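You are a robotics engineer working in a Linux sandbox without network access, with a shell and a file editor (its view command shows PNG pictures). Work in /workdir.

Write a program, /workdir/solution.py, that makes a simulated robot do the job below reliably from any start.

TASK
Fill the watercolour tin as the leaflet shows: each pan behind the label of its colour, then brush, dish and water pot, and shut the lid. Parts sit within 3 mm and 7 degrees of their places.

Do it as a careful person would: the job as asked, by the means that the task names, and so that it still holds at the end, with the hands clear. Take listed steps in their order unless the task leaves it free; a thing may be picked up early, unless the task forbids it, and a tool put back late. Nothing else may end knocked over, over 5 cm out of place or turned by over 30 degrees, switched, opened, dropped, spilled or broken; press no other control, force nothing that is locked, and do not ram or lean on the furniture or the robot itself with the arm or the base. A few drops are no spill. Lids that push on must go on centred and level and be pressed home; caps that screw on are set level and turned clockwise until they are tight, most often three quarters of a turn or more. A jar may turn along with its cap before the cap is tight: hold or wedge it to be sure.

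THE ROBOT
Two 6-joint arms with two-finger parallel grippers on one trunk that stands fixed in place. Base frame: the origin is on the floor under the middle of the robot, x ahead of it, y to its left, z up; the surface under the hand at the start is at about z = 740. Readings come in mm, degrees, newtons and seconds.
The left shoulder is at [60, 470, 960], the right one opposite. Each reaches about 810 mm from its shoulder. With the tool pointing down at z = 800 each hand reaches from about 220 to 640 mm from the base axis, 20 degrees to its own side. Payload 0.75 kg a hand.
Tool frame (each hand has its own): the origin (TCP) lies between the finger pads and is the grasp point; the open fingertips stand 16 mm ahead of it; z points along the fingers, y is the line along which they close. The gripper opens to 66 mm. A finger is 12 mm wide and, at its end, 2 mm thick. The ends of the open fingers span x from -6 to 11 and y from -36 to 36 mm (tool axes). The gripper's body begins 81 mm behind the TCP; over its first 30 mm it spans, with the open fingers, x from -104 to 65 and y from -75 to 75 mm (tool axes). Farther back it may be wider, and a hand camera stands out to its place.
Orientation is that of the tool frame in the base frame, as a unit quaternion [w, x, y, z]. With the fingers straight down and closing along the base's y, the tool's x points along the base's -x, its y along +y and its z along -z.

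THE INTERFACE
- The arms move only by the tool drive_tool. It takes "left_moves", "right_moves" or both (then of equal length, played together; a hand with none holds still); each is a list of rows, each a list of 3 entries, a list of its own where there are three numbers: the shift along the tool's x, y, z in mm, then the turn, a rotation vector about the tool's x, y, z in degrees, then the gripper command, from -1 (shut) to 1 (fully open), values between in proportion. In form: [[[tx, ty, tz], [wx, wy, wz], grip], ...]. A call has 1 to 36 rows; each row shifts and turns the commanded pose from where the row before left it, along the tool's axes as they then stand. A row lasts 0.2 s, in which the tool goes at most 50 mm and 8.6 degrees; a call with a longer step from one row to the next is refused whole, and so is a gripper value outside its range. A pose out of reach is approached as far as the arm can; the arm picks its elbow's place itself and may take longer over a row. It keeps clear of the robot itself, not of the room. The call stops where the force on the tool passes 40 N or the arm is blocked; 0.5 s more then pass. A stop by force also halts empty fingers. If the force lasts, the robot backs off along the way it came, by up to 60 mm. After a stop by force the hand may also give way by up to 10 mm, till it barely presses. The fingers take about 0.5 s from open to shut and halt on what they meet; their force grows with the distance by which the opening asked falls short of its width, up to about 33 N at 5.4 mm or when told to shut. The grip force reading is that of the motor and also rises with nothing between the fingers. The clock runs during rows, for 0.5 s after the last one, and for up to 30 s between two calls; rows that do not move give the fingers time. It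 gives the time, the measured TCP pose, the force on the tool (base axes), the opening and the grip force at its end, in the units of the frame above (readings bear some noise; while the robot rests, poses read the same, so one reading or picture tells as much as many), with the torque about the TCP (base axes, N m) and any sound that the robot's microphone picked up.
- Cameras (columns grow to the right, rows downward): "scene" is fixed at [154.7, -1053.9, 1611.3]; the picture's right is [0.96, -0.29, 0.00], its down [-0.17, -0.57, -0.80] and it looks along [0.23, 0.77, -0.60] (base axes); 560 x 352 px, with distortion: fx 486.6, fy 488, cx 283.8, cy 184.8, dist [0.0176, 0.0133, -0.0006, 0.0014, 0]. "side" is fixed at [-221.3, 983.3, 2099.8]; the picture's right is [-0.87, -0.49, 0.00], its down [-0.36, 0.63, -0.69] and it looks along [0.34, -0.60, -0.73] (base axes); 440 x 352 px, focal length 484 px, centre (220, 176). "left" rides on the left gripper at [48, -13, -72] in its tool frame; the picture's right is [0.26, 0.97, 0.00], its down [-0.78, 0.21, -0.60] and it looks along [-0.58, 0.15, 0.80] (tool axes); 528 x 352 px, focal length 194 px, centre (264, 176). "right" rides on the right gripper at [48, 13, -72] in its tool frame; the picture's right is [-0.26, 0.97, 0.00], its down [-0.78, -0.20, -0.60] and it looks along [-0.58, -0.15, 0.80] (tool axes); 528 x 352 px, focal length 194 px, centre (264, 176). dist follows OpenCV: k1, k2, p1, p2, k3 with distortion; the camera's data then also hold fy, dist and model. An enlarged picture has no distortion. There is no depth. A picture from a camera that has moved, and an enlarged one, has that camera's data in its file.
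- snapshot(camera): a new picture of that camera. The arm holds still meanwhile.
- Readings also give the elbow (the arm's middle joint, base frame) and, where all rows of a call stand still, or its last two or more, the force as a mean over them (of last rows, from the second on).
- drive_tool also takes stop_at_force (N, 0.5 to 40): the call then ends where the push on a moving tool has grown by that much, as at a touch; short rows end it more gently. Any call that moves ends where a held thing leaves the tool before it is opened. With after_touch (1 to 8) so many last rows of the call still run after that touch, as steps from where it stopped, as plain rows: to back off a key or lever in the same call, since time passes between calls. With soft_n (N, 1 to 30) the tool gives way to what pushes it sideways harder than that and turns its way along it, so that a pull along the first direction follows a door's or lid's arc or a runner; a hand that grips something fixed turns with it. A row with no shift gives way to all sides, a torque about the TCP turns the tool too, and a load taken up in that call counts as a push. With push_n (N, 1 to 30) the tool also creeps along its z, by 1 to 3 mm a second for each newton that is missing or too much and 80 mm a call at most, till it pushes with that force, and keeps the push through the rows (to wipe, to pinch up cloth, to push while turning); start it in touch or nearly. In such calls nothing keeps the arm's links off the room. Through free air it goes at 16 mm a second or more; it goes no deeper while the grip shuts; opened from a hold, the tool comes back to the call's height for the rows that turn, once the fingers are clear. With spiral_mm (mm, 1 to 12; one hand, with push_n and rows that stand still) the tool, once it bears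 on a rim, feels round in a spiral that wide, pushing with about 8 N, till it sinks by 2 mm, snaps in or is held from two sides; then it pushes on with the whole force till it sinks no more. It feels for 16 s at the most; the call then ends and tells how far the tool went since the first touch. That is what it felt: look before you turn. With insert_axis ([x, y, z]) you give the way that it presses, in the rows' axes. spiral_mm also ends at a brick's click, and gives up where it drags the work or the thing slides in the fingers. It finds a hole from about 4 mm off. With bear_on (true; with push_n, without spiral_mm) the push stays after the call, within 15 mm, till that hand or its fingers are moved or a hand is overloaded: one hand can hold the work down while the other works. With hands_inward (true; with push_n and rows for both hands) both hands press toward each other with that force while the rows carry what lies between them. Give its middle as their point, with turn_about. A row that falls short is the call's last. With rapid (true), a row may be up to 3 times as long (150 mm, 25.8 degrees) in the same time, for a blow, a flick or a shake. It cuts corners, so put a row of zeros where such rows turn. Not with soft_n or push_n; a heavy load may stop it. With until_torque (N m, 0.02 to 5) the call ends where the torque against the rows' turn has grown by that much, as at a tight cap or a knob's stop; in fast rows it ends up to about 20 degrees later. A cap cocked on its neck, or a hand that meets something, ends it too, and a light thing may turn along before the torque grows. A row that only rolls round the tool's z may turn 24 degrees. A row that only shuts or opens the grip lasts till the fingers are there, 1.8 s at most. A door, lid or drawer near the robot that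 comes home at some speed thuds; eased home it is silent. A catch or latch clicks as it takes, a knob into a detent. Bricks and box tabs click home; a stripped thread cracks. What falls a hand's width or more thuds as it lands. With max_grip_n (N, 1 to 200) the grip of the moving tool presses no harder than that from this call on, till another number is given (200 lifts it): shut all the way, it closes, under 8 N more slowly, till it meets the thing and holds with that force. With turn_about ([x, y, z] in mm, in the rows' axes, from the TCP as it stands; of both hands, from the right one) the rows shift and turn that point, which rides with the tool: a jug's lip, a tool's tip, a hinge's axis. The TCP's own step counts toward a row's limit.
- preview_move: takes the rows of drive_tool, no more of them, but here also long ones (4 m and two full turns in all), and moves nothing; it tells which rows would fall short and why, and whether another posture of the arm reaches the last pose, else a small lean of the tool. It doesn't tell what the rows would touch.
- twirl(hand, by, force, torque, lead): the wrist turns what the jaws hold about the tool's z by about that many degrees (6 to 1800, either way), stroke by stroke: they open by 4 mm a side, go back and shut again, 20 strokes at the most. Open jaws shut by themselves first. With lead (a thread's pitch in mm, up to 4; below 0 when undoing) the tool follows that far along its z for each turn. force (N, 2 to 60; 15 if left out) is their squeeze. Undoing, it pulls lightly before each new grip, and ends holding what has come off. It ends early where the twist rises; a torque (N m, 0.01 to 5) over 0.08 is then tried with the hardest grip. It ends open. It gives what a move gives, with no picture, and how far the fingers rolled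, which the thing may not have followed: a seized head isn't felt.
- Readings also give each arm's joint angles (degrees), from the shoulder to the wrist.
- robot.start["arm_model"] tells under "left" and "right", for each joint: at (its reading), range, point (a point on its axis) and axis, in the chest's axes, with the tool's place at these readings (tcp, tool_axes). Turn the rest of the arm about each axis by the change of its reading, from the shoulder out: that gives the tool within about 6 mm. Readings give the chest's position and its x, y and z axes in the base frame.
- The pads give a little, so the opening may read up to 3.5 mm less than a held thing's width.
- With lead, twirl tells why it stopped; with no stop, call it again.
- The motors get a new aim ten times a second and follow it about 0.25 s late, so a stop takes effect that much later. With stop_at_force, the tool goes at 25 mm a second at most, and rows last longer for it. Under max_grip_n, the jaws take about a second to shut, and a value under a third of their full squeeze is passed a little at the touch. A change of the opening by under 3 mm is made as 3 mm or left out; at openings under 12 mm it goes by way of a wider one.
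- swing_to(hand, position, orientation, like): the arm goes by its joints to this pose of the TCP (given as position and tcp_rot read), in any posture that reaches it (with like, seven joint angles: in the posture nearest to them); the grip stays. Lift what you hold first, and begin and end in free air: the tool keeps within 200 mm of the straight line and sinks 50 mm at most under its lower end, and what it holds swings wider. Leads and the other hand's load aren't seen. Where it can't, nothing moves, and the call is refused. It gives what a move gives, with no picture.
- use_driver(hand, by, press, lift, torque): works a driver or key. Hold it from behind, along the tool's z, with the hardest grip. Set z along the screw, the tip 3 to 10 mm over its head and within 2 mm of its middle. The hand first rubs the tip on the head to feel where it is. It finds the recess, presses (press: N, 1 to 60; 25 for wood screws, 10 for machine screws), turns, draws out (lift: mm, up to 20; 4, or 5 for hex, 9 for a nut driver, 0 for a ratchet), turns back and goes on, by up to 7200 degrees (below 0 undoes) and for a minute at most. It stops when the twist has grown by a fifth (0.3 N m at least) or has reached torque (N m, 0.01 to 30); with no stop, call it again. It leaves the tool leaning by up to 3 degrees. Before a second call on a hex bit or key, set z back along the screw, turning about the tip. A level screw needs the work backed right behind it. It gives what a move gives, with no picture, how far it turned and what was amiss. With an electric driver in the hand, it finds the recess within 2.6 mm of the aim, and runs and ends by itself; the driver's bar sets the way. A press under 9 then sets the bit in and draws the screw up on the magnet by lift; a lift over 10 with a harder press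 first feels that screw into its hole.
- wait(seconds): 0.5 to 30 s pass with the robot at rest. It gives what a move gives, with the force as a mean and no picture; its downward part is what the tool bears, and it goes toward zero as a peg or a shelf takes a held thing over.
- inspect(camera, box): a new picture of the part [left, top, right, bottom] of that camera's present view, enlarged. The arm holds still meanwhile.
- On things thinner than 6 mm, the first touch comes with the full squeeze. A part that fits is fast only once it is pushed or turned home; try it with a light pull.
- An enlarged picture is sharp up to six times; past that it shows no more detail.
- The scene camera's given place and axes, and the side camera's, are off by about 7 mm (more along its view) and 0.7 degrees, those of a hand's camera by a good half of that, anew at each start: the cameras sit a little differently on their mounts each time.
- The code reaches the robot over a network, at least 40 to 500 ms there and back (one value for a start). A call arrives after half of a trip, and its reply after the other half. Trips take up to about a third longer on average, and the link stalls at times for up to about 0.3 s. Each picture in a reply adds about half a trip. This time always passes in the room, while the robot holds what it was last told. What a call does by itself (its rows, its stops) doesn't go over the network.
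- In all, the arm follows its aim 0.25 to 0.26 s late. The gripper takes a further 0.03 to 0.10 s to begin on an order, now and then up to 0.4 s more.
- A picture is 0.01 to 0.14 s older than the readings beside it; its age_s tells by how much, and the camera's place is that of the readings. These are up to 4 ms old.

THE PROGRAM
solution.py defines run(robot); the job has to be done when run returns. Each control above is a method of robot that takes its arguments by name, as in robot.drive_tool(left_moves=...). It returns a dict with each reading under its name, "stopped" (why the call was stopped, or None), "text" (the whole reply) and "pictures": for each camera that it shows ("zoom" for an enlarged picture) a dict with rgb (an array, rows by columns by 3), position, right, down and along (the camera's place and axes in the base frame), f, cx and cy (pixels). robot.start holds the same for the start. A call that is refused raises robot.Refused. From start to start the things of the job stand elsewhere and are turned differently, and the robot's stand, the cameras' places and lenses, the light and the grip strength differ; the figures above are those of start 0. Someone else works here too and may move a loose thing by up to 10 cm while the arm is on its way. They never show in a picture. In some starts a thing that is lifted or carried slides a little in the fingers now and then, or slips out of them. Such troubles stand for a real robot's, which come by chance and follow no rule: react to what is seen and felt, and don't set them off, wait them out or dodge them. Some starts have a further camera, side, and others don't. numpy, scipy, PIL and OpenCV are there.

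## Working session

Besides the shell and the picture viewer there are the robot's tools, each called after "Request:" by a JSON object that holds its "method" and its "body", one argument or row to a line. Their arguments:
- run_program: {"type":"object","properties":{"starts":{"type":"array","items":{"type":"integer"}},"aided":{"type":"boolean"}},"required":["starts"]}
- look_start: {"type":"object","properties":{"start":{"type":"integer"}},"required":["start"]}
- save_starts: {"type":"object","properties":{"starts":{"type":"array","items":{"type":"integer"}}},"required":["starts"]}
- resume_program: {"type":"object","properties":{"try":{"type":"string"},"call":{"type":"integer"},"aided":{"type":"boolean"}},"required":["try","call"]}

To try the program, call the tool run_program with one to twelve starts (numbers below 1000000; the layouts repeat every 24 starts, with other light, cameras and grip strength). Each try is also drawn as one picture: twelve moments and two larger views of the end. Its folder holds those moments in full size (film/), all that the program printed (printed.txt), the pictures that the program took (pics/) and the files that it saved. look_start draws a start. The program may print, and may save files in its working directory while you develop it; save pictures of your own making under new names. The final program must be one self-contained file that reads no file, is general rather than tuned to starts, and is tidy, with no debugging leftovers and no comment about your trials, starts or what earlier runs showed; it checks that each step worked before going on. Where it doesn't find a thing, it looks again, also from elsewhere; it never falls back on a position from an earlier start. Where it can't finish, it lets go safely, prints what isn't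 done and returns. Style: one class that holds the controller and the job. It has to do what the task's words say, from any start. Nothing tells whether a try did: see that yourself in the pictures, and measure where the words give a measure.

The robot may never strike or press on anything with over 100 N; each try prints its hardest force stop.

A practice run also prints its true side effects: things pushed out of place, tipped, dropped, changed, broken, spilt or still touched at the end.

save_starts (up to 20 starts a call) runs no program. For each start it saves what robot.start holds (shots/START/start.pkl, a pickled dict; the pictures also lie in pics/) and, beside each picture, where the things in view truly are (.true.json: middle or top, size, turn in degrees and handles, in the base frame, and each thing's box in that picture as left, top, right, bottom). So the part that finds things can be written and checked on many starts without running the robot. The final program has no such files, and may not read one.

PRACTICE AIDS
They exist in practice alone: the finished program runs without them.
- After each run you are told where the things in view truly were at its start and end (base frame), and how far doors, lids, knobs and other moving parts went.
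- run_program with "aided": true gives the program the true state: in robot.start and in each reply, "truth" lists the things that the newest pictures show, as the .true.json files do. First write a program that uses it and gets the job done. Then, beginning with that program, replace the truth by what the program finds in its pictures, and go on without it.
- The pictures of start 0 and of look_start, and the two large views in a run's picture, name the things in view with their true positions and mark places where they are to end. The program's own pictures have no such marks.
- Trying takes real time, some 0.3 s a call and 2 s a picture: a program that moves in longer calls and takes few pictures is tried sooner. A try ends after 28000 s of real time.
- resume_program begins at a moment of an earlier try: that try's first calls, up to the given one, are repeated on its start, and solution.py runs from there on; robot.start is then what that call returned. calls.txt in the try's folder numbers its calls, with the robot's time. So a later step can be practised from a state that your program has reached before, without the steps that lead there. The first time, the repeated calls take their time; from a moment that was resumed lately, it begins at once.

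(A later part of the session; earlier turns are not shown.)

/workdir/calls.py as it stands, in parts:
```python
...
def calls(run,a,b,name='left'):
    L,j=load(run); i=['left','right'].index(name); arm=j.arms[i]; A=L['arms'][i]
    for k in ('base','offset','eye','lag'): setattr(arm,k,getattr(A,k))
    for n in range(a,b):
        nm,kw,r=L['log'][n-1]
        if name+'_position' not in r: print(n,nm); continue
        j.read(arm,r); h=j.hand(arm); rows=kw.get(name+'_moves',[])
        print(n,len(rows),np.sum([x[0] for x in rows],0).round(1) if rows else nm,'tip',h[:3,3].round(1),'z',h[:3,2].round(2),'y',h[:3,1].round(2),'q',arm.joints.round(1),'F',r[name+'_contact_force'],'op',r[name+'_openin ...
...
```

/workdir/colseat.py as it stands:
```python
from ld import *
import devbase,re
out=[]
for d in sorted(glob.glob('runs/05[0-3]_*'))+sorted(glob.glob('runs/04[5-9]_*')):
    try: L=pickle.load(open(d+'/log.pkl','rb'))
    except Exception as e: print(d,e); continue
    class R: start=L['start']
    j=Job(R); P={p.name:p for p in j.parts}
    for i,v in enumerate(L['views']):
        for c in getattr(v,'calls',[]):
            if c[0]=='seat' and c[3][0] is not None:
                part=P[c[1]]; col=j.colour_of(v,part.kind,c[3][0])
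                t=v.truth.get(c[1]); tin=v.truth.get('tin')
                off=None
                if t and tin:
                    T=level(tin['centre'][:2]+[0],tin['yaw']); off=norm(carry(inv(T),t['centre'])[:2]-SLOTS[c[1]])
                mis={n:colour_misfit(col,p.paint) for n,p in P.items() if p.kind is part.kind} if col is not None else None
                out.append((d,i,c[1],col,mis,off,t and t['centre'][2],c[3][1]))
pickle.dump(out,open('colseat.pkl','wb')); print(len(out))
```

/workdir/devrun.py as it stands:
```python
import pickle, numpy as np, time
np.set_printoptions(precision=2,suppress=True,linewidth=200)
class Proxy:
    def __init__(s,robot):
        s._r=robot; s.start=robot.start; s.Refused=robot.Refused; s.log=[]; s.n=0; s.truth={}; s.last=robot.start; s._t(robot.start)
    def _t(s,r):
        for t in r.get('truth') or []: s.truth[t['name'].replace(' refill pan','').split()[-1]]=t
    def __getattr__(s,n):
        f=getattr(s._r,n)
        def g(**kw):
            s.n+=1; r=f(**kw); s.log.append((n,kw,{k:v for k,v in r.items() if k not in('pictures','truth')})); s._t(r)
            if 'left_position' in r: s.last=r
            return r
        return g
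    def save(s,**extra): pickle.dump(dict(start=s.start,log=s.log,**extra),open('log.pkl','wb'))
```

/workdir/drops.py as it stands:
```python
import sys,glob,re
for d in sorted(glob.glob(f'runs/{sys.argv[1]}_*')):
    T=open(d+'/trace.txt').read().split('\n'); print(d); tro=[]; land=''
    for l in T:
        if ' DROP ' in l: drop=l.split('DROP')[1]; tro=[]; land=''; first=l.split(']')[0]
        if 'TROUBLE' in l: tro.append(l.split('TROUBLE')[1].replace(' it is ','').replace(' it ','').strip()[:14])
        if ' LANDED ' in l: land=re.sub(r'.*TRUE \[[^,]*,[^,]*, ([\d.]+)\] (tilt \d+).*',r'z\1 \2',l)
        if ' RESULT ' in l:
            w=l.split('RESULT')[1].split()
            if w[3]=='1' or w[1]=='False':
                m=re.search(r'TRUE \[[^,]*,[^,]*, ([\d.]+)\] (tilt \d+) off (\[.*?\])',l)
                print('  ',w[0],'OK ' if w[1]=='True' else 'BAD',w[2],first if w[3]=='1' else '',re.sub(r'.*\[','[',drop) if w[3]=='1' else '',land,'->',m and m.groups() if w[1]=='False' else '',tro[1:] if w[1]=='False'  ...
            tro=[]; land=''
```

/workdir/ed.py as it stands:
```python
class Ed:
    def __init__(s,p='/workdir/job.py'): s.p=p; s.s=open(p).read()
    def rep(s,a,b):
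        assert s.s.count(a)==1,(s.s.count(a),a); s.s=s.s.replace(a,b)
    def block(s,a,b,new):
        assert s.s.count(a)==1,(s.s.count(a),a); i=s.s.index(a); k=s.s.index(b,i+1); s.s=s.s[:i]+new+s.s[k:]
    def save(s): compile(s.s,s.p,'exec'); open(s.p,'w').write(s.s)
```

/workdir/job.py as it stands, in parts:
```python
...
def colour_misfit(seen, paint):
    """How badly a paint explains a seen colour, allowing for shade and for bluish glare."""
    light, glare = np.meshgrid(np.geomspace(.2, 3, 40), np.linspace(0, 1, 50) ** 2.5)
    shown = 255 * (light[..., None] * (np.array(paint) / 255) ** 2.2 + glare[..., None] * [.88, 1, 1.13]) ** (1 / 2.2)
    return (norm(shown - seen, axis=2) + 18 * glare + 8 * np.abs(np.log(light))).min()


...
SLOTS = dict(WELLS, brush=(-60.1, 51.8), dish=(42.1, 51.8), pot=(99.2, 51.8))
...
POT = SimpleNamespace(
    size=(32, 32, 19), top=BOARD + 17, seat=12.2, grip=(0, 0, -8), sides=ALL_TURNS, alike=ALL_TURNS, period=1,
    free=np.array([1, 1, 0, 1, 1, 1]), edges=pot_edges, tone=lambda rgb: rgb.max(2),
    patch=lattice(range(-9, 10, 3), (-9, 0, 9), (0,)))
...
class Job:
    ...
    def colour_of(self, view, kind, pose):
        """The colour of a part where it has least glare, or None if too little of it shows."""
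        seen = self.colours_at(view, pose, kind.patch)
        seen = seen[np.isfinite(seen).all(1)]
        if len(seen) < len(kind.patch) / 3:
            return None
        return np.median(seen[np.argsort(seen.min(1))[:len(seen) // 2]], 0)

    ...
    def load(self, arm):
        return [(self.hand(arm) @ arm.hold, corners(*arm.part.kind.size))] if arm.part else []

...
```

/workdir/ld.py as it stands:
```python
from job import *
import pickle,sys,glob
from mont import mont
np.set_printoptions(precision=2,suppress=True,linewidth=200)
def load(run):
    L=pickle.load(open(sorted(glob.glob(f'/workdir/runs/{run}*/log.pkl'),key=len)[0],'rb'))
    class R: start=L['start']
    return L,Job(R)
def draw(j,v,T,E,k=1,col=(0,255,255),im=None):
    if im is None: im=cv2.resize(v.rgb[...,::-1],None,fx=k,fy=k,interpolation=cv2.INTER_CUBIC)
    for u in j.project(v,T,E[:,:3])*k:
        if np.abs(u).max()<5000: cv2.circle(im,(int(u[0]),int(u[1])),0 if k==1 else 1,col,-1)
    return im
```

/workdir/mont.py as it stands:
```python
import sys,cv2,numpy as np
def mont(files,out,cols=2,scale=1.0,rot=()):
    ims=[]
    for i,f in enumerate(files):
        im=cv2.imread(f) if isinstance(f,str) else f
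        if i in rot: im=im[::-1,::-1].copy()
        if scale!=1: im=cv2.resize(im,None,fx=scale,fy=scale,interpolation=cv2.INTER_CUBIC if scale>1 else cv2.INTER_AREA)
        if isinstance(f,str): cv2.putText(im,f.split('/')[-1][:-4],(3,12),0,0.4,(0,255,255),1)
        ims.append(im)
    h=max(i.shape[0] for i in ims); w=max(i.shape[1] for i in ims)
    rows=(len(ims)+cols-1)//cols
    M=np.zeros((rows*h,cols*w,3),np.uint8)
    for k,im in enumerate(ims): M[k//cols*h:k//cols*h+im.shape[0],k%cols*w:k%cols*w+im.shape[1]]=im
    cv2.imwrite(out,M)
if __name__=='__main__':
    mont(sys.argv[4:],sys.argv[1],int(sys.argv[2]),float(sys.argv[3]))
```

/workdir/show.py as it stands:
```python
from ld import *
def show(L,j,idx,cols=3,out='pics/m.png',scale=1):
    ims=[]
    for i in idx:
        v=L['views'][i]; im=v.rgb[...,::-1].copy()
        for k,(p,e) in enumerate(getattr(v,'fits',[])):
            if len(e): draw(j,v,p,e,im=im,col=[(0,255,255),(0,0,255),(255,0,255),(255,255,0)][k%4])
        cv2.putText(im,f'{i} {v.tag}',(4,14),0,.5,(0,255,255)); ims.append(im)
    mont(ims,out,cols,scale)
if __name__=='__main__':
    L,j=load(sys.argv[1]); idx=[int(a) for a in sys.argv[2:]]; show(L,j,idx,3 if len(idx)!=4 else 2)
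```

View /workdir/pics/m.png

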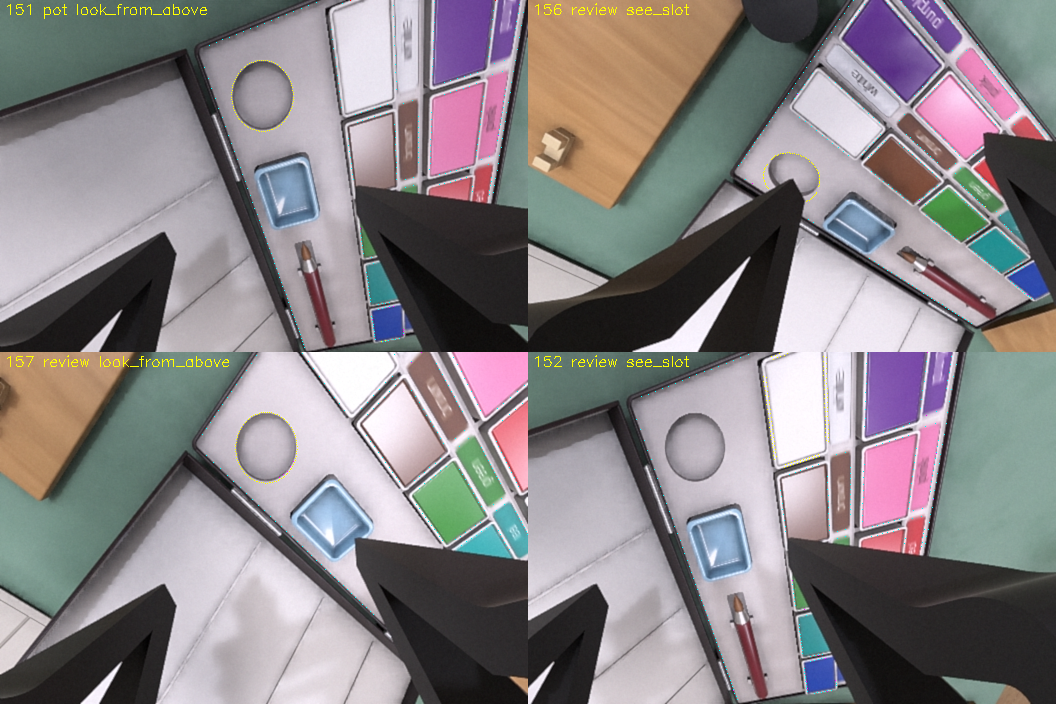

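```bash
cd /workdir; cat > colseat3.py <<'EOF'
import pickle,numpy as np
np.set_printoptions(precision=1,suppress=True,linewidth=200)
O=pickle.load(open('colseat.pkl','rb'))
for n in ['blue','teal','green','brown','white','yellow','orange','red','pink','purple','dish','pot']:
    A=[o for o in O if o[2]==n and o[3] is not None]
    good=[o for o in A if o[5] is not None and o[5]<5]
    C=np.array([o[3] for o in good])
    sat=(C.max(1)-C.min(1))
    print(n,'min',np.percentile(C.min(1),[0,10,50,90,99,100]),'sat',np.percentile(sat,[0,1,10,50,100]))
    if n in('brown','pot','red'):
        for o in sorted(good,key=lambda o:-o[3].min())[:5]: print('    ',o[0],o[1],o[3],round(o[7],3))
EOF
python colseat3.py; python show.py 052_start182 196 197 198 199; grep -n "v19[5-9] " runs/052_start182/trace.txt | cut -c1-200
```

```text
blue min [ 15.4  21.2  40.6  71.3 166.3 170.7] sat [ 61.5  62.4  77.5  95.5 133.2]
teal min [  8.7  19.4  36.4  48.3 100.9 119.8] sat [ 47.1  54.5  70.2  89.3 124.6]
green min [ 26.6  41.2  50.6  64.4 127.4 167.2] sat [33.5 44.  55.4 62.7 82.4]
brown min [ 24.5  35.3  46.2  63.5 168.1 182.8] sat [ 9.  14.1 29.9 46.2 67.3]
     runs/053_start196 158 [197.2 184.6 182.8] 0.065
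     runs/047_start131 171 [176.  167.  171.7] 0.055
     runs/047_start130 69 [130.3 114.8 111.6] -0.124
     runs/047_start130 68 [135.1 116.5 111.3] -0.151
     runs/047_start130 70 [134.  114.6 108.4] -0.132
white min [166.2 187.  213.8 235.2 252.2 259.1] sat [ 0.4  1.3  2.9  4.8 28.2]
yellow min [  1.6   9.   16.8  36.3 147.9 188.9] sat [ 47.1  73.3 125.8 153.8 208.9]
orange min [  8.   13.4  32.4  63.3  94.  100.9] sat [103.4 105.9 120.7 151.1 200.6]
red min [ 18.8  34.5  49.7 102.6 162.4 193.5] sat [ 44.   46.   73.  112.9 144.2]
     runs/049_start133 192 [245.2 193.5 209.6] 0.015
     runs/047_start126 124 [209.5 158.6 163.3] 0.054
     runs/048_start151 85 [210.  156.3 162.4] 0.045
     runs/047_start145 172 [215.4 147.  153.1] 0.003
     runs/053_start198 102 [191.2 145.  149.8] 0.05
pink min [ 62.2  85.6 108.  147.2 175.1 184.2] sat [ 39.4  57.2  77.6  93.5 110.1]
purple min [ 35.1  43.7  52.5  87.  194.3 196.1] sat [32.7 41.4 58.8 77.1 94.6]
dish min [ 39.2  54.   71.2  91.1  99.9 100.7] sat [17.1 23.7 31.3 43.7 62.5]
pot min [31.8 35.3 45.7 55.4 71.2 71.3] sat [0.5 0.6 2.2 3.9 6.5]
     runs/047_start131 183 [71.3 74.2 77.5] -0.07
     runs/047_start131 170 [71.2 72.9 77.2] -0.058
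     runs/047_start131 184 [66.6 68.9 72. ] -0.054
     runs/047_start130 263 [65.9 68.2 72.3] 0.07
     runs/053_start202 183 [57.8 59.7 61.5] 0.052
344:[575 v195 1698s]   tin see_both OK 293 0.94 0.29 [ 0.4 -0.8 -0. ] [-0.  -0.1 -0. ] z750.2 tilt0.1
345:[577 v195 1702s]   ease insert z769.4 [ 0.8 -0.3  0. ] [-2.5, -2.6, -0.8] 
346:[578 v196 1702s]   part see_hold 80 0.82 0.16 [-0.   0.   0.1] [-0.  0.  0.] z775.2
347:[579 v197 1702s]   tin see_both OK 252 0.93 0.31 [ 0.4 -0.1  0.2] [-0.1  0.1  0. ] z750.3 tilt0.2
348:[587 v197 1710s]   lower 0.3 last -3.5 (-0.8 -0.7 -1.5|2) (-1.5 -0.4 -1.1|2) (-0.6 -0.1 -1.0|2) (-0.3 -0.1 -1.4|2) (-0.6 -0.3 0.4|7) (0.7 0.3 3.1|5) (1.2 0.7 5.5|10)
349:[590 v197 1714s]   LETGO calls 3 rose 32.9 at [-0.5  1.2  0.4] tilt 15
350:[591 v198 1714s]   tin see_slot OK 440 0.87 0.29 [-0.3  0.5  0.1] [ 0.1 -0.1 -0.1] z750.4 tilt0.1
351:[591 v198 1714s]   seat brown 128 1.0 margin 0.056 [-0.3  0.5  0.5] [ 0.   0.1 -0.1]
352:[591 v198 1714s]  HOME brown [-0.3  0.5  0.5] [ 0.   0.1 -0.1] TRUE [376.0, 137.0, 747.0] tilt 180 off [-211.5  -75. ] dyaw -2.0 tin [482.0, -6.0] -79.0
353:[591 v198 1714s] RESULT brown True 5 1 TRUE [376.0, 137.0, 747.0] tilt 180 off [-211.5  -75. ] dyaw -2.0 tin [482.0, -6.0] -79.0
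354:[591 v198 1714s] INSTALL white
355:[591 v198 1714s]  plan 0 183.2 ('right', 40, 180) 40.0 0.3s
356:[591 v198 1714s]  plan 50 35.5 ('left', 0, 0) 40.00000000000001 0.2s
357:[594 v199 1724s]   part confirm 39 0.3 0.11 [ 6.5 -2.2 -1.9] [ 0.  -0.   0.4] z759.1
358:[594 v199 1724s]   part confirm 53 0.41 0.11 [ 5.9 -2.2  0.1] [-0.  -0.   0.6] z754.1
359:[594 v199 1724s]   part confirm 41 0.32 0.12 [ 7.  -2.2  2.1] [-0.6  0.6  0.6] z763.1
360:[594 v199 1724s] TROUBLE it is not where it was 39.9
361:[596 v199 1727s] INSTALL white
```

View /workdir/pics/m.png

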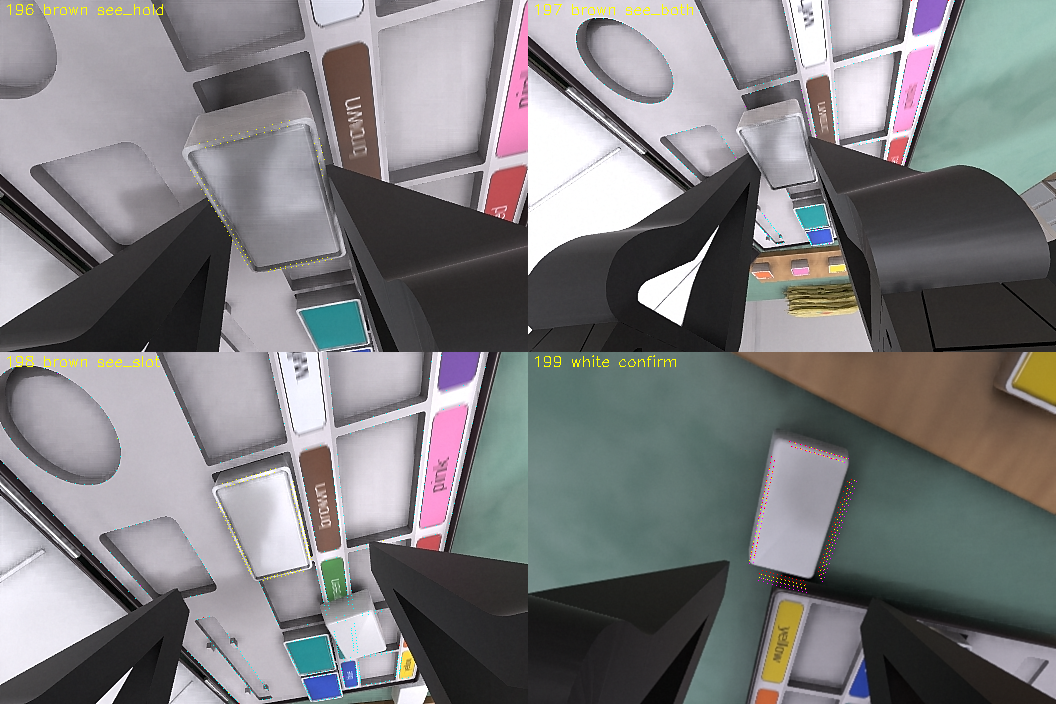

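```bash
cd /workdir; for d in runs/*_start*; do if [ -f $d/printed.txt ]; then n=$(grep -c "left the tool" $d/printed.txt); t=0; dr=0; full=0; if [ -f $d/trace.txt ]; then t=$(grep -c "left the tool" $d/trace.txt); dr=$(grep -c " DROP " $d/trace.txt); full=$(grep -c "INSTALL" $d/trace.txt); g=$(grep -c "not properly in the fingers" $d/trace.txt); fi; echo "$d $n $t $dr $full $g"; fi; done > /tmp/sl.txt; awk '$4==0 && $5>=10' /tmp/sl.txt | wc -l; awk '$4==0 && $5>=10' /tmp/sl.txt | sed 's/.*start//' | awk '{print $1}' | sort -u | wc -l; awk '$4==0 && ($2>0||$3>0||$6>0)' /tmp/sl.txt; tail -30 runs/053_start196/printed.txt; ls runs/053_start196
```

```text
108
91
runs/019_start9 1 1 0 52 0
runs/033_start5 0 0 0 24 2
runs/035_start4 1 1 0 6 3
runs/035_start5 0 0 0 7 3
runs/035_start6 0 0 0 5 2
runs/040_start53 0 0 0 3 1
runs/046_start144 1 1 0 18 0
runs/053_start196 2 2 0 19 0
teal: the left arm was stopped: stopped in row 7 (left hand): the held thing left the tool; the commanded pose is now the measured one
pot: the right arm was stopped: stopped in row 8 (right hand): the held thing left the tool; the commanded pose is now the measured one
Done.
real 609s cpu 94s
calls.txt
film
film.png
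log.pkl
pics
printed.txt
solution.py
trace.txt
```

```bash
cd /workdir; cat > colpot.py <<'EOF'
from ld import *
import devbase
C={'pot':[],'dish':[],'brush':[]}
for d in sorted(glob.glob('runs/05[0-3]_*'))+sorted(glob.glob('runs/04[3-9]_*')):
    try: L=pickle.load(open(d+'/log.pkl','rb'))
    except Exception as e: continue
    if not L.get('points'): continue
    c=L['points'][min(L['points'])]
    for p in c['parts']:
        if p['name'] in C and p['colour'] is not None: C[p['name']].append(p['colour'])
for k,v in C.items():
    v=np.array(v); print(k,len(v),np.percentile(v,[0,10,50,90,100],axis=0).T)
EOF
python colpot.py; grep -n "colour_misfit" job.py devbase.py; python drops.py 052
```

```text
pot 89 [[ 53.98  59.4   70.96  83.69  91.66]
 [ 55.24  61.98  74.77  87.32  96.4 ]
 [ 58.5   64.77  78.51  91.86 104.04]]
dish 89 [[ 63.    71.63  84.72  97.89 124.05]
 [ 87.68 101.83 115.37 132.22 167.49]
 [104.65 122.47 135.84 157.31 194.68]]
brush 89 [[ 88.43  95.92 109.82 119.28 130.33]
 [ 34.16  41.65  46.9   52.81  62.02]
 [ 39.87  46.75  52.93  60.14  71.11]]
job.py:167:def colour_misfit(seen, paint):
job.py:859:                if colour is not None and any(colour_misfit(colour, part.paint) < 21 and self.may_lie_at(part, pose)
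job.py:882:            costs[i, k] = (thing.trust * colour_misfit(thing.colour, part.paint) + thing.doubt
devbase.py:40:        super().scan(*a); s.say('scan',' '.join(f'{p.name}:{p.pose[0,3]:.0f},{p.pose[1,3]:.0f},{yaw_of(p.pose):.0f}/{colour_misfit(p.colour,p.paint):.0f}' for p in s.parts if p.pose is not None and not p.seated))
runs/052_start180
   blue OK  2 [52 v22 129s [-104.    4.   52.] z757.0 tilt 0 ->  
   teal OK  2 [109 v37 240s [-202. -139.   58.] z756.0 tilt 0 ->  
   green OK  2 [154 v49 330s [179.  68.  75.] z756.0 tilt 0 ->  
   brown BAD 6 [203 v61 430s [-126.  -48.   62.] z754.0 tilt 17 -> ('754.0', 'tilt 17', '[-209.3  -55.6]') ['the fingers di', 'not wherewas 3', 'not wherewas 3', 'not wherewas 3', 'not wherewas 3']
   white BAD 6 [303 v94 710s [ -1. -76.  61.] z747.0 tilt 180 -> ('747.0', 'tilt 180', '[-145.9 -142.6]') ['not wherewas 3', 'not wherewas 3', 'not wherewas 3', 'not wherewas 3', 'not wherewas 5']
   yellow OK  3 [393 v126 950s [-103.  -38.   66.] z757.0 tilt 0 ->  
   red BAD 6 [494 v156 1138s [ 15. -40.  71.] z754.0 tilt 14 -> ('758.0', 'tilt 90', '[-0.9  7. ]') ['not properly i', 'not wherewas 3', 'not wherewas 3', 'not wherewas 3', 'not wherewas 3']
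   pink BAD 6 [575 v184 1327s [-79. -33.  60.] z765.0 tilt 0 -> ('790.0', 'tilt 1', '[-3.9 -1.9]') ['not wherewas 3', 'not wherewas 3', 'does not go in', 'does not go in']
   purple OK  2 [813 v248 1769s [ 98. -42.  49.] z754.0 tilt 18 ->  
   dish OK  3 [908 v275 1954s [ 78. -36. 170.] z755.0 tilt 19 ->  
   pot OK  2 [1001 v304 2170s [103.  60.  52.] z759.0 tilt 0 ->  
runs/052_start181
   blue OK  3 [66 v25 144s [ -66. -120.   72.]  ->  
   teal OK  3 [113 v37 228s [-164. -176.   62.] z763.0 tilt 19 ->  
   green OK  3 [181 v55 344s [240. -30.  55.] z756.0 tilt 0 ->  
   brown OK  3 [258 v76 472s [ -39. -100.   81.]  ->  
   white OK  2 [315 v93 563s [ -55. -120.   30.] z747.0 tilt 0 ->  
   yellow OK  3 [365 v106 646s [-115. -119.   63.] z756.0 tilt 0 ->  
   orange BAD 6 [431 v124 756s [-10. -91.  66.] z747.0 tilt 180 -> ('747.0', 'tilt 180', '[ 19.5 -83.9]') ['not to be seen', 'not to be seen', 'not to be seen', 'not to be seen', 'not to be seen']
   red BAD 6    -> ('753.0', 'tilt 39', '[-53.7 -59.6]') ['not wherewas 3', 'not to be seen', 'not to be seen', 'not wherewas 3', 'not to be seen']
   pink OK  3 [1032 v344 3003s [-186.  -83.   71.] z756.0 tilt 0 ->  
   purple OK  2 [1096 v362 3107s [282. -23.  56.] z756.0 tilt 0 ->  
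   brush OK  3 [1145 v376 3192s [ 79.  55. 110.] z746.0 tilt 90 ->  
   dish BAD 6 [1247 v413 3482s [ 63. -24.  60.] z765.0 tilt 0 -> ('765.0', 'tilt 0', '[ 66.3 -66.6]') ['not to be seen', 'not to be seen', 'not to be seen', 'not to be seen', 'not to be seen']
   pot OK  2 [1563 v538 4449s [96. 29. 58.] z779.0 tilt 34 ->  
runs/052_start182
   teal OK  2 [79 v28 138s [-147.  -41.   61.] z756.0 tilt 0 ->  
   green BAD 6 [142 v47 261s [-33. -68.  71.] z757.0 tilt 180 -> ('757.0', 'tilt 180', '[-28.5 -29.3]') ['not to be seen', 'not to be seen', 'not to be seen', 'not to be seen', 'not to be seen']
   brown OK  5 [506 v170 1572s [-77. -42.  61.] z747.0 tilt 180 ->  
   white BAD 6    -> ('751.0', 'tilt 0', '[-52.2   0.3]') ['not wherewas 3', 'not wherewas 5', 'not wherewas 3', 'not wherewas 3', 'not wherewas 3']
   yellow OK  3 [729 v253 2100s [-221.   -3.   72.] z756.0 tilt 0 ->  
   orange BAD 6 [859 v291 2272s [-58. -38.  64.]  -> ('799.0', 'tilt 32', '[-2.4 -1.9]') ['the fingers di', 'the pan that w', 'the fingers di', 'does not go in']
   red BAD 6 [1017 v338 2531s [-50. -69.  61.] z747.0 tilt 0 -> ('763.0', 'tilt 90', '[-40.7 -73.6]') ['does not go in', 'does not go in', 'not wherewas 5']
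   pink OK  3 [1219 v398 2817s [-216.   58.   67.] z756.0 tilt 0 ->  
   purple BAD 6 [1281 v416 2916s [ 200. -128.   48.] z756.0 tilt 0 -> ('756.0', 'tilt 0', '[ 128.9 -108.1]') ['not wherewas 3', 'the pan that w', 'not wherewas 3', 'not wherewas 3', 'not wherewas 3']
   brush OK  3 [1332 v432 3031s [ -64. -118.   16.] z795.0 tilt 90 ->  
   dish OK  3 [1396 v450 3137s [-31. -73.  53.] z761.0 tilt 0 ->  
   pot OK  2 [1477 v473 3274s [249. -86.  59.] z758.0 tilt 0 ->  
runs/052_start183
   blue OK  2 [50 v20 113s [-224.    2.   75.] z770.0 tilt 0 ->  
   teal OK  3 [104 v36 215s [-78. -54.  60.] z757.0 tilt 19 ->  
   green OK  2 [200 v65 373s [ 60. -22.  61.] z757.0 tilt 0 ->  
   brown BAD 6 [253 v81 463s [-178.  -41.   62.] z756.0 tilt 180 -> ('756.0', 'tilt 180', '[-273.6  -67.6]') ['not wherewas 3', 'not wherewas 3', 'not properly i', 'not wherewas 3', 'not wherewas 3']
   white BAD 6 [338 v110 651s [-26. -54.  63.] z757.0 tilt 180 -> ('757.0', 'tilt 180', '[-175.2  -33.4]') ['not wherewas 5', 'not wherewas 3', 'not wherewas 3', 'not wherewas 3', 'not wherewas 3']
   yellow BAD 6 [438 v144 885s [-101.  -39.   48.]  -> ('755.0', 'tilt 162', '[ -0.9 -51.2]') ['not wherewas 5', 'not wherewas 3', 'not wherewas 5', 'not wherewas 3']
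   orange BAD 6 [499 v167 1010s [-170.   16.   78.] z756.0 tilt 0 -> ('756.0', 'tilt 0', '[-164.1   64.3]') ['not wherewas 3', 'not wherewas 3', 'not wherewas 3', 'not wherewas 3', 'not wherewas 3']
   red BAD 6 [574 v196 1158s [-132. -114.   59.] z756.0 tilt 0 -> ('756.0', 'tilt 0', '[-169.3  -90.4]') ['the pan that w', 'not wherewas 3', 'not wherewas 5', 'not wherewas 5', 'not wherewas 3']
   purple BAD 6 [692 v237 1378s [ 53. -66.  59.] z747.0 tilt 180 -> ('747.0', 'tilt 180', '[-23.8 -65.3]') ['not wherewas 3', 'not wherewas 3', 'not wherewas 3', 'not wherewas 3', 'not wherewas 3']
   brush BAD 6 [778 v266 1588s [136. 105. 171.] z746.0 tilt 90 -> ('746.0', 'tilt 90', '[210.9 -12.9]') ['the fingers di', 'the fingers di', 'the fingers di', 'the fingers di', 'not wherewas 1']
   dish BAD 6    -> ('747.0', 'tilt 0', '[ 105.7 -171.5]') ['the left arm d', 'the fingers di', 'the fingers di', 'not wherewas 5']
   pot OK  2 [1025 v347 2240s [147.  15.  62.] z754.0 tilt 24 ->  
runs/052_start184
   blue OK  2 [48 v19 112s [-327.  127.   62.] z756.0 tilt 0 ->  
   teal OK  2 [91 v31 182s [-253.  -70.   56.] z794.0 tilt 1 ->  
   green OK  3 [142 v45 262s [ -8. -93.  62.] z747.0 tilt 0 ->  
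   brown OK  3 [208 v67 392s [-295.   30.   57.] z756.0 tilt 0 ->  
   white BAD 6 [275 v86 511s [-27. -71.  61.] z757.0 tilt 0 -> ('757.0', 'tilt 0', '[-174.5  -59.5]') ['not wherewas 3', 'not wherewas 3', 'not wherewas 3', 'not wherewas 3', 'not wherewas 3']
   yellow OK  4 [355 v117 686s [-102.  -48.   47.] z757.0 tilt 0 ->  
   orange BAD 6 [567 v173 981s [-41. -39.  58.] z765.0 tilt 0 -> ('765.0', 'tilt 0', '[-42.3  38.6]') ['the pan that w', 'not wherewas 3', 'not wherewas 3', 'the pan that w', 'not wherewas 3']
   red OK  2 [684 v216 1316s [-254. -127.   54.] z756.0 tilt 0 ->  
   pink BAD 6 [728 v229 1389s [-55. -61.  60.] z766.0 tilt 10 -> ('768.0', 'tilt 15', '[-134.6   -0.8]') ['not wherewas 3', 'not wherewas 3', 'not wherewas 3', 'the fingers di', 'the fingers di']
   purple OK  2 [859 v274 1762s [ 94. -39.  55.] z754.0 tilt 17 ->  
   brush BAD 6 [904 v287 1831s [-23. -97.  62.] z746.0 tilt 90 -> ('753.0', 'tilt 83', '[  50.6 -173.5]') ['could not be b', 'could not be b', 'could not be b', 'the left arm w', 'not properly i']
   dish BAD 6 [1107 v378 2283s [ 79. -79.  63.] z756.0 tilt 26 -> ('747.0', 'tilt 0', '[ -11.3 -166.7]') []
   pot BAD 6 [1260 v428 2585s [ 92. -38.  75.]  -> ('767.0', 'tilt 0', '[  3.1 -95. ]') ['not wherewas 3', 'not wherewas 3', 'not wherewas 3', 'not wherewas 3']
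runs/052_start185
   blue BAD 6 [52 v20 119s [-88. -32.  68.] z747.0 tilt 180 -> ('747.0', 'tilt 180', '[-88.1 -10.1]') ['not to be seen', 'not to be seen', 'not to be seen', 'not wherewas 3', 'not to be seen']
   teal OK  2 [357 v140 1226s [-300.  -29.   65.] z756.0 tilt 0 ->  
   green OK  2 [408 v155 1315s [-4. 10. 49.] z757.0 tilt 0 ->  
   brown OK  4 [484 v176 1457s [ 47. -26.  54.]  ->  
   white BAD 6    -> ('756.0', 'tilt 0', '[-447.1   31.1]') ['not wherewas 3', 'not properly i', 'not wherewas 3', 'not wherewas 3', 'not wherewas 3']
   orange OK  2 [650 v231 1836s [-240.  156.   85.] z756.0 tilt 0 ->  
   red BAD 6 [695 v243 1906s [  5. -27.  85.] z755.0 tilt 160 -> ('751.0', 'tilt 180', '[ 0.7 -0.4]') ['not wherewas 3', 'not wherewas 3', 'not wherewas 3', 'not properly i', 'not properly i']
   pink OK  3 [820 v287 2231s [-252.   82.   80.] z756.0 tilt 0 ->  
   purple OK  2 [887 v307 2342s [ 97. -39.  44.] z754.0 tilt 15 ->  
   brush OK  2 [935 v320 2412s [27.  4. 56.] z756.0 tilt 89 ->  
   dish OK  2 [984 v335 2510s [182.  -9.  58.] z756.0 tilt 0 ->  
   pot OK  2 [1059 v359 2672s [293.  -8.  72.] z758.0 tilt 0 ->  
```

```bash
cd /workdir; grep -n -B8 -A10 "left the tool" runs/046_start144/trace.txt | cut -c1-230; echo; grep -n -B6 -A6 "left the tool" runs/019_start9/trace.txt | cut -c1-200; echo; sed -n 68,92p runs/053_start196/trace.txt | cut -c1-200; sed -n 383,392p runs/053_start196/trace.txt | cut -c1-200
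```

```text
414-[460 v155 778s]   ease insert z776.5 [ 0.3 -0.2  0. ] [0.8, 1.4, -1.8] 
415-[461 v156 778s]   part see_hold 44 0.46 0.12 [ 0.  0. -0.] [-0. -0. -0.] z775.9
416-[461 v156 778s]   part see_hold 43 0.45 0.11 [ 0.   0.1 -0.1] [ 0. -0. -0.] z775.9
417-[461 v156 778s]   part see_hold 68 0.71 0.12 [-0.   0.3 -0.4] [ 1.8 -0.  -0. ] z775.5
418-[461 v156 778s]   part see_hold 68 0.71 0.16 [-0.   0.3 -0.4] [ 1.8 -0.  -0. ] z775.5
419-[462 v157 778s]   tin see_both FAIL 119 0.78 0.22  z749.9 tilt0.3
420-[464 v158 783s]   tin survey_tin OK 208 0.63 0.14 [-0.8  1.8 -0.6] [-0.3  0.2 -0. ] z749.4 tilt0.4
421-[464 v158 783s] SURVEY right [472.1  -3.1 749.3] -72.3 lid 135 TRUE [475.0, 2.0, 747.0] -72.0 135.0
422:[467 v158 793s] TROUBLE the right arm was stopped: stopped in row 1 (right hand): the held thing left the tool; the commanded pose is now the measured one 0.0
423-[470 v158 797s] INSTALL dish
424-[472 v159 801s]   tin verify OK 188 0.86 0.27 [ 0.1 -1.9  0.7] [0.2 0.  0. ] z750.0 tilt0.2
425-[472 v159 801s]   part verify 28 0.29 0.06 [-0.3  1.9  2. ] [ 1.5 -0.4  0.2] z758.7
426-[474 v160 804s]   tin verify OK 141 0.78 0.26 [ 0.1  0.1 -0.2] [ 0.  -0.2  0. ] z749.9 tilt0.2
427-[474 v160 804s]   part verify 26 0.27 0.06 [-0.4  1.5  1.8] [ 1.6 -0.4  0.2] z758.4
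428-[476 v161 808s]   tin verify OK 238 0.78 0.25 [-0.3 -0.1  0.3] [-0.   0.2  0.1] z750.0 tilt0.2
429-[476 v161 808s]   part verify 34 0.35 0.06 [-0.   3.   2.3] [ 1.7 -0.4  0.1] z759.1
430-[476 v161 808s] INSTALL pot
431-[476 v161 808s]  plan 0 26.5 ('right', 20, 180) 44 0.4s
432-[478 v162 814s]   part confirm 94 0.98 0.4 [ 0.5 -1.2  0.1] [-0. -0. -0.] z766.1

975-[1056 v358 2301s]   tin survey_tin OK 152 0.99 0.93 [0.7 1.1 0.2] [ 0.8 -0.7 -0.2] z750.0 tilt0.4
976-[1058 v359 2306s]   part see_hold OK 76 0.8 0.21 [ 0.1  0.  -0. ] [ 0.  -0.3 -0.1] z799.3
977-[1058 v359 2306s]   tin see_both OK 60 0.86 0.85 [-1.  -0.9  0.3] [-0.7  0.6  0.1] z750.7 tilt0.8
978-[1060 v359 2312s]   ease insert z768.8 [-0.3 -0.2 -1.2]
979-[1061 v360 2312s]   part see_hold OK 78 0.83 0.21 [-0. -0. -0.] [-0.   0.1  0.1] z771.6
980-[1061 v360 2312s]   tin see_both FAIL 16 0.94 0.76  z750.3 tilt0.0
981:[1062 v360 2315s] TROUBLE the right arm was stopped: stopped in row 5 (right hand): the held thing left the tool; the commanded pose is now the measured one 0.0
982-[1065 v360 2319s] INSTALL pot
983-[1065 v360 2319s]  plan 0 1.7 ('right', 0, 180) True 0.0s
984-[1067 v361 2323s]   part confirm OK 96 1.0 0.4 [-0.3 -0.2 -0.6] [-0.2 -0.  -0. ] z765.4
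985-[1068 v361 2326s]   ease fetch z772.4 [0.7 0.6 0.6]
986-[1069 v362 2326s]   part confirm OK 96 1.0 0.4 [-0.2 -0.2  0.1] [-0. -0. -0.] z765.5
987-[1070 v362 2330s]   ease fetch z757.5 [0.9 0.1 1.1]

[91 v32 178s]   ease take z770.7 [ 0.1 -0.7 -0.2] [0.9, -1.6, -0.7] 
[92 v33 178s]   part confirm 128 1.0 0.4 [0.1 0.1 0.2] [-0.  0. -0.] z763.4
[93 v33 181s]   ease take z755.9 [-1.  -0.7  0.4] [-2.8, 3.2, -1.6] 
[94 v33 182s]   lower 0.4 last 0 
[97 v34 185s]   part see_hold 98 0.77 0.36 [-0.  -0.1  0.1] [ 0.  0. -0.] z793.1
[97 v34 185s]   part see_hold 98 0.77 0.36 [-0.  -0.1  0.1] [ 0.  0. -0.] z793.1
[97 v34 185s]   part see_hold 127 0.99 0.36 [ 0.1 -0.2  0.2] [0.1 0.1 0. ] z793.2
[98 v34 188s] TROUBLE the left arm was stopped: stopped in row 7 (left hand): the held thing left the tool; the commanded pose is now the measured one 0.0
[101 v34 192s] INSTALL teal
[104 v35 201s]   tin see_slot OK 306 0.97 0.36 [-0.5  0.5  0. ] [-0.1 -0.  -0.1] z749.4 tilt0.2
[104 v35 201s]   seat teal 72 0.56 margin -0.091 False
[106 v36 204s]   tin see_slot OK 312 0.97 0.35 [-0.  -0.2  0.1] [ 0.  -0.   0.1] z749.5 tilt0.2
[106 v36 204s]   seat teal 67 0.52 margin -0.086 False
[108 v37 208s]   tin see_slot OK 322 0.96 0.36 [ 0.1  0.3 -0. ] [ 0.1 -0.1 -0. ] z749.3 tilt0.3
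[108 v37 208s]   seat teal 58 0.45 margin -0.063 False
[108 v37 208s]  NOT HOME teal False TRUE [340.0, 38.0, 756.0] tilt 0 off [-149.3  -86.3] dyaw 12.0 tin [435.0, -159.0] -88.0
[110 v38 211s] scan green:397,-369,87/10 brown:457,129,78/3 white:396,145,78/2 yellow:376,64,78/11 orange:496,37,78/10 red:318,78,78/10 pink:435,50,78/7 purple:391,-454,87/8 brush:581,-416,-93/6 dish:
[112 v39 217s] scan teal:342,32,105/7 green:397,-369,87/10 brown:457,129,78/3 white:392,143,75/2 yellow:375,65,78/11 orange:495,37,78/10 red:313,78,75/8 pink:435,51,78/7 purple:391,-454,87/8 brush:581
[112 v39 217s]  plan 0 14.6 ('right', 0, 0) 40.00000000000001 0.1s
[114 v40 228s]   part confirm 128 1.0 0.4 [ 1.   1.5 -0.8] [-0.   0.  -0.7] z760.2
[115 v40 232s]   ease take z767.7 [ 0.5 -0.5 -2.1] [5.7, 9.0, -0.6] 
[116 v41 232s]   part confirm 128 1.0 0.4 [-0.1  0.4  0.2] [-0.  0.  0.] z760.5
[117 v41 234s]   ease take z753.0 [ 0.1 -0.3  1. ] [-6.4, -9.8, -0.3] 
[122 v41 244s]   lower -4.0 last 0 (-0.2 0.2 -1.8|2) (-1.8 -1.1 -4.7|-2) (-1.7 -1.5 -4.5|-2) (-1.7 -1.3 -3.0|-2)
[125 v42 247s]   part see_hold 76 0.64 0.34 [ 0.1 -0.  -0.1] [ 0.  0. -0.] z789.8
[511 v147 799s] INSTALL pot
[511 v147 799s]  plan 0 0.8 ('right', 0, 180) 44 0.2s
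[513 v148 806s]   part confirm 96 1.0 0.4 [0.  0.2 2.7] [-0. -0. -0.] z768.7
[514 v148 810s]   ease take z775.7 [-1.1 -0.4 -1.1] [-5.6, 0.3, -0.8] 
[515 v149 810s]   part confirm 94 0.98 0.4 [-0.3  0.3  0.4] [-0. -0. -0.] z769.2
[516 v149 813s]   ease take z761.2 [ 1.  -0.8 -0.6] [0.3, -0.6, -1.7] 
[517 v149 814s]   lower -0.6 last 0 
[520 v150 817s]   part see_hold 80 0.83 0.36 [-0.1 -0.   0. ] [ 0. -0.  0.] z796.8
[521 v150 820s] TROUBLE the right arm was stopped: stopped in row 8 (right hand): the held thing left the tool; the commanded pose is now the measured one 0.0
[524 v150 824s] INSTALL pot
```

```bash
cd /workdir; cat > e1.py <<'EOF'
from ed import Ed
e=Ed()
e.rep('''def colour_misfit(seen, paint):
    """How badly a paint explains a seen colour, allowing for shade and for bluish glare."""
    light, glare = np.meshgrid(np.geomspace(.2, 3, 40), np.linspace(0, 1, 50) ** 2.5)
    shown = 255 * (light[..., None] * (np.array(paint) / 255) ** 2.2 + glare[..., None] * [.88, 1, 1.13]) ** (1 / 2.2)
''','''def colour_misfit(seen, part):
    """How badly a part's paint explains a seen colour, allowing for shade and, but for the matt pot, bluish glare."""
    light, glare = np.meshgrid(np.geomspace(.2, 3, 40), np.linspace(0, part.kind is not POT, 50) ** 2.5)
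    paint = (np.array(part.paint) / 255) ** 2.2
    shown = 255 * (light[..., None] * paint + glare[..., None] * [.88, 1, 1.13]) ** (1 / 2.2)
''')
e.rep('colour_misfit(colour, part.paint) < 21','colour_misfit(colour, part) < 21')
e.rep('colour_misfit(thing.colour, part.paint)','colour_misfit(thing.colour, part)')
e.rep('''        return pose if hits >= 40 and share > least else None, margin
''','''        colour = self.colour_of(view, kind, pose)
        there = hits >= 40 and share > least and colour is not None and colour_misfit(colour, part) < 30
        return pose if there else None, margin
''')
e.save()
EOF
python e1.py; sed -i 's/colour_misfit(p.colour,p.paint)/colour_misfit(p.colour,p)/' devbase.py; sed -i 's/colour_misfit(col,p.paint)/colour_misfit(col,p)/' colseat.py; awk 'length>120' job.py; python colseat.py; python colseat2.py | tail -7
cat > mktilt.py <<'EOF'
from ld import *
import devbase
out=[]
for d in sorted(glob.glob('runs/05[12]_*'))+sorted(glob.glob('runs/04[0-4]_*')):
    try: L=pickle.load(open(d+'/log.pkl','rb'))
    except Exception as e: continue
    for i,v in enumerate(L['views']):
        if 'confirm' not in v.tag or not getattr(v,'calls',None): continue
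        c=v.calls[0]
        if c[0]!='part' or not isinstance(c[1],str): continue
        g=c[2]; near=[(norm(np.array(t['centre'][:2])-g[:2,3]),n,t) for n,t in v.truth.items() if n in SLOTS]
        if not near: continue
        dist,n,t=min(near,key=lambda a:a[0])
        out.append(dict(run=d,i=i,view=v,kind=c[1],guess=g,spread=c[3],name=n,dist=dist,truth=t,want=v.tag.split()[0]))
print(len(out))
keep=[o for o in out if o['dist']>25 or o['truth']['tilt']>6 and o['kind']!='BRUSH']
print(len(keep)); pickle.dump(keep,open('tilt.pkl','wb'))
for o in keep:
    if o['dist']<=25: print(o['run'],o['i'],o['want'],o['kind'],o['name'],round(o['dist']),o['truth']['centre'][2],o['truth']['tilt'],[round(c[5][1],2) for c in o['view'].calls if c[0]=='part'])
EOF
python mktilt.py
```

```text
runs/050_start148 [Errno 2] No such file or directory: 'runs/050_start148/log.pkl'
1111
    BAD runs/052_start184 276 [ 83.5  46.6 121.3] 3.2 6 754.0 -0.23
dish 95 none 2 misfit [ 0.5  4.   8.1 12.2 17.9] lead [ 0.5  4.   8.1 12.2 17.9]
pot 78 none 4 misfit [ 2.8  7.4 11.6 14.4 14.5] lead [ 2.8  7.4 11.6 14.4 14.5]
    BAD runs/052_start181 539 [154.8 155.6 155.5] 89.9 76 779.0 0.065
    BAD runs/052_start183 348 [158.1 160.6 160.7] 97.5 68 754.0 0.046
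    BAD runs/053_start196 151 [142.4 144.5 146.8] 71.2 95 755.0 0.06
    BAD runs/053_start196 157 [170.6 171.9 173.6] 118.6 95 755.0 0.049
2250
259
runs/052_start180 116 white PAN white 7 747.0 180 [0.0, 0.0, 0.0]
runs/052_start180 159 red PAN red 3 754.0 14 [1.0]
runs/052_start180 160 red PAN red 3 754.0 14 [0.98]
runs/052_start180 251 purple PAN purple 1 754.0 18 [0.91]
runs/052_start180 252 purple PAN purple 1 754.0 18 [0.84]
runs/052_start180 286 dish DISH dish 3 755.0 19 [0.61]
runs/052_start180 287 dish DISH dish 3 755.0 19 [0.6]
runs/052_start181 40 teal PAN teal 4 763.0 19 [0.71]
runs/052_start181 41 teal PAN teal 2 763.0 19 [0.63]
runs/052_start181 250 red PAN red 6 753.0 39 [0.0, 0.45, 0.41]
runs/052_start181 272 red PAN red 6 753.0 39 [0.37, 0.48, 0.39]
runs/052_start181 321 red PAN red 2 753.0 39 [0.43, 0.52, 0.43]
runs/052_start182 199 white PAN brown 10 747.0 180 [0.0, 0.41, 0.32]
runs/052_start182 209 white PAN green 2 757.0 180 [0.37, 0.4, 0.39]
runs/052_start182 251 white PAN brown 5 747.0 180 [0.37, 0.0, 0.38]
runs/052_start182 296 orange PAN orange 2 762.0 34 [0.66]
runs/052_start182 297 orange PAN orange 4 757.0 17 [0.0, 0.62, 0.54]
runs/052_start182 298 orange PAN orange 5 757.0 17 [0.62]
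runs/052_start182 312 orange PAN orange 3 757.0 17 [0.58, 0.75]
runs/052_start182 313 orange PAN orange 5 757.0 17 [0.58, 0.58, 0.68]
runs/052_start182 318 orange PAN orange 3 757.0 12 [0.77]
runs/052_start182 319 orange PAN orange 4 757.0 18 [0.57, 0.43, 0.67]
runs/052_start182 335 orange PAN orange 2 756.0 14 [0.67]
runs/052_start182 396 red PAN red 19 763.0 90 [0.0, 0.54, 0.41]
runs/052_start182 419 purple PAN green 1 757.0 180 [0.43, 0.49, 0.0]
runs/052_start182 427 purple PAN red 4 763.0 90 [0.0, 0.32, 0.0]
runs/052_start183 44 teal PAN teal 1 757.0 19 [0.66]
runs/052_start183 45 teal PAN teal 2 757.0 19 [0.62]
runs/052_start183 55 teal PAN teal 3 754.0 8 [1.0]
runs/052_start183 56 teal PAN teal 3 754.0 8 [0.96]
runs/052_start183 115 white PAN white 7 757.0 180 [0.38, 0.38, 0.49]
runs/052_start183 149 yellow PAN brown 3 756.0 180 [0.0, 0.35, 0.33]
runs/052_start183 159 yellow PAN white 2 757.0 180 [0.35, 0.36, 0.45]
runs/052_start183 178 orange PAN white 3 757.0 180 [0.51, 0.44, 0.59]
runs/052_start183 218 red PAN white 2 757.0 180 [0.32, 0.34, 0.48]
runs/052_start183 242 purple PAN yellow 2 755.0 162 [0.35, 0.31, 0.36]
runs/052_start184 248 pink PAN white 16 755.0 19 [0.53, 0.67]
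runs/052_start184 263 pink PAN pink 15 766.0 10 [0.55, 0.52, 0.95]
runs/052_start184 264 pink PAN pink 7 766.0 10 [0.81]
runs/052_start184 270 pink PAN pink 15 767.0 12 [0.83]
runs/052_start184 271 pink PAN pink 11 767.0 12 [0.59, 0.42, 0.67]
runs/052_start184 277 purple PAN purple 7 754.0 17 [0.97]
runs/052_start184 278 purple PAN purple 6 754.0 17 [0.89]
runs/052_start184 390 dish DISH dish 10 756.0 26 [0.51, 0.64]
runs/052_start184 391 dish DISH dish 9 756.0 26 [0.59, 0.51, 0.58]
runs/052_start185 113 blue PAN blue 8 747.0 180 [0.37, 0.0, 0.38]
runs/052_start185 194 white PAN blue 11 747.0 180 [0.31, 0.0, 0.0]
runs/052_start185 248 red PAN blue 15 747.0 180 [0.32, 0.0, 0.0]
runs/052_start185 253 red PAN red 6 755.0 160 [0.53, 0.48, 0.53]
runs/052_start185 310 purple PAN purple 6 754.0 15 [0.96]
runs/052_start185 311 purple PAN purple 6 754.0 15 [0.94]
runs/043_start96 375 teal PAN teal 18 756.0 180 [0.41, 0.34, 0.38]
runs/043_start97 173 blue PAN blue 4 756.0 180 [0.0, 0.34, 0.5]
runs/043_start97 372 blue PAN blue 4 756.0 180 [0.0, 0.0, 0.32]
runs/043_start97 507 blue PAN blue 5 756.0 180 [0.0, 0.0, 0.41]
runs/043_start97 546 blue PAN blue 5 756.0 180 [0.36, 0.0, 0.36]
runs/043_start98 28 blue PAN blue 3 756.0 14 [0.77]
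runs/043_start98 29 blue PAN blue 3 756.0 14 [0.59, 0.57, 0.82]
runs/043_start98 126 white PAN white 14 747.0 180 [0.32, 0.32, 0.38]
runs/043_start98 151 white PAN white 5 747.0 180 [0.43, 0.35, 0.41]
runs/043_start98 176 white PAN white 1 747.0 180 [0.32, 0.35, 0.4]
runs/043_start98 201 white PAN white 4 747.0 180 [0.0, 0.38, 0.42]
runs/043_start98 230 white PAN white 4 747.0 180 [0.33, 0.45, 0.0]
runs/043_start98 254 white PAN white 14 747.0 180 [0.34, 0.0, 0.32]
runs/043_start98 300 white PAN white 5 747.0 180 [0.47, 0.0, 0.41]
runs/043_start98 327 white PAN white 14 747.0 180 [0.45, 0.45, 0.45]
runs/043_start98 356 white PAN white 2 747.0 180 [0.4, 0.35, 0.36]
runs/043_start98 393 white PAN white 3 747.0 180 [0.43, 0.38, 0.0]
runs/043_start98 418 white PAN white 7 747.0 180 [0.43, 0.0, 0.44]
runs/043_start98 427 white PAN white 15 747.0 180 [0.36, 0.0, 0.37]
runs/043_start98 452 white PAN white 3 747.0 180 [0.37, 0.41, 0.43]
runs/043_start98 477 white PAN white 3 747.0 180 [0.38, 0.0, 0.34]
runs/043_start98 502 white PAN white 2 747.0 180 [0.38, 0.0, 0.38]
runs/043_start98 527 white PAN white 6 747.0 180 [0.39, 0.0, 0.41]
runs/043_start98 572 white PAN white 4 747.0 180 [0.48, 0.0, 0.47]
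runs/043_start98 605 white PAN white 3 747.0 180 [0.41, 0.0, 0.38]
runs/043_start99 82 red PAN red 5 755.0 23 [0.75]
runs/043_start99 83 red PAN red 5 755.0 23 [0.44, 0.41, 0.73]
runs/043_start99 97 pink PAN pink 5 755.0 22 [0.8]
runs/043_start99 98 pink PAN pink 5 755.0 22 [0.49, 0.36, 0.58]
runs/043_start99 101 pink PAN pink 5 755.0 22 [0.8]
runs/043_start99 102 pink PAN pink 5 755.0 22 [0.45, 0.37, 0.81]
```

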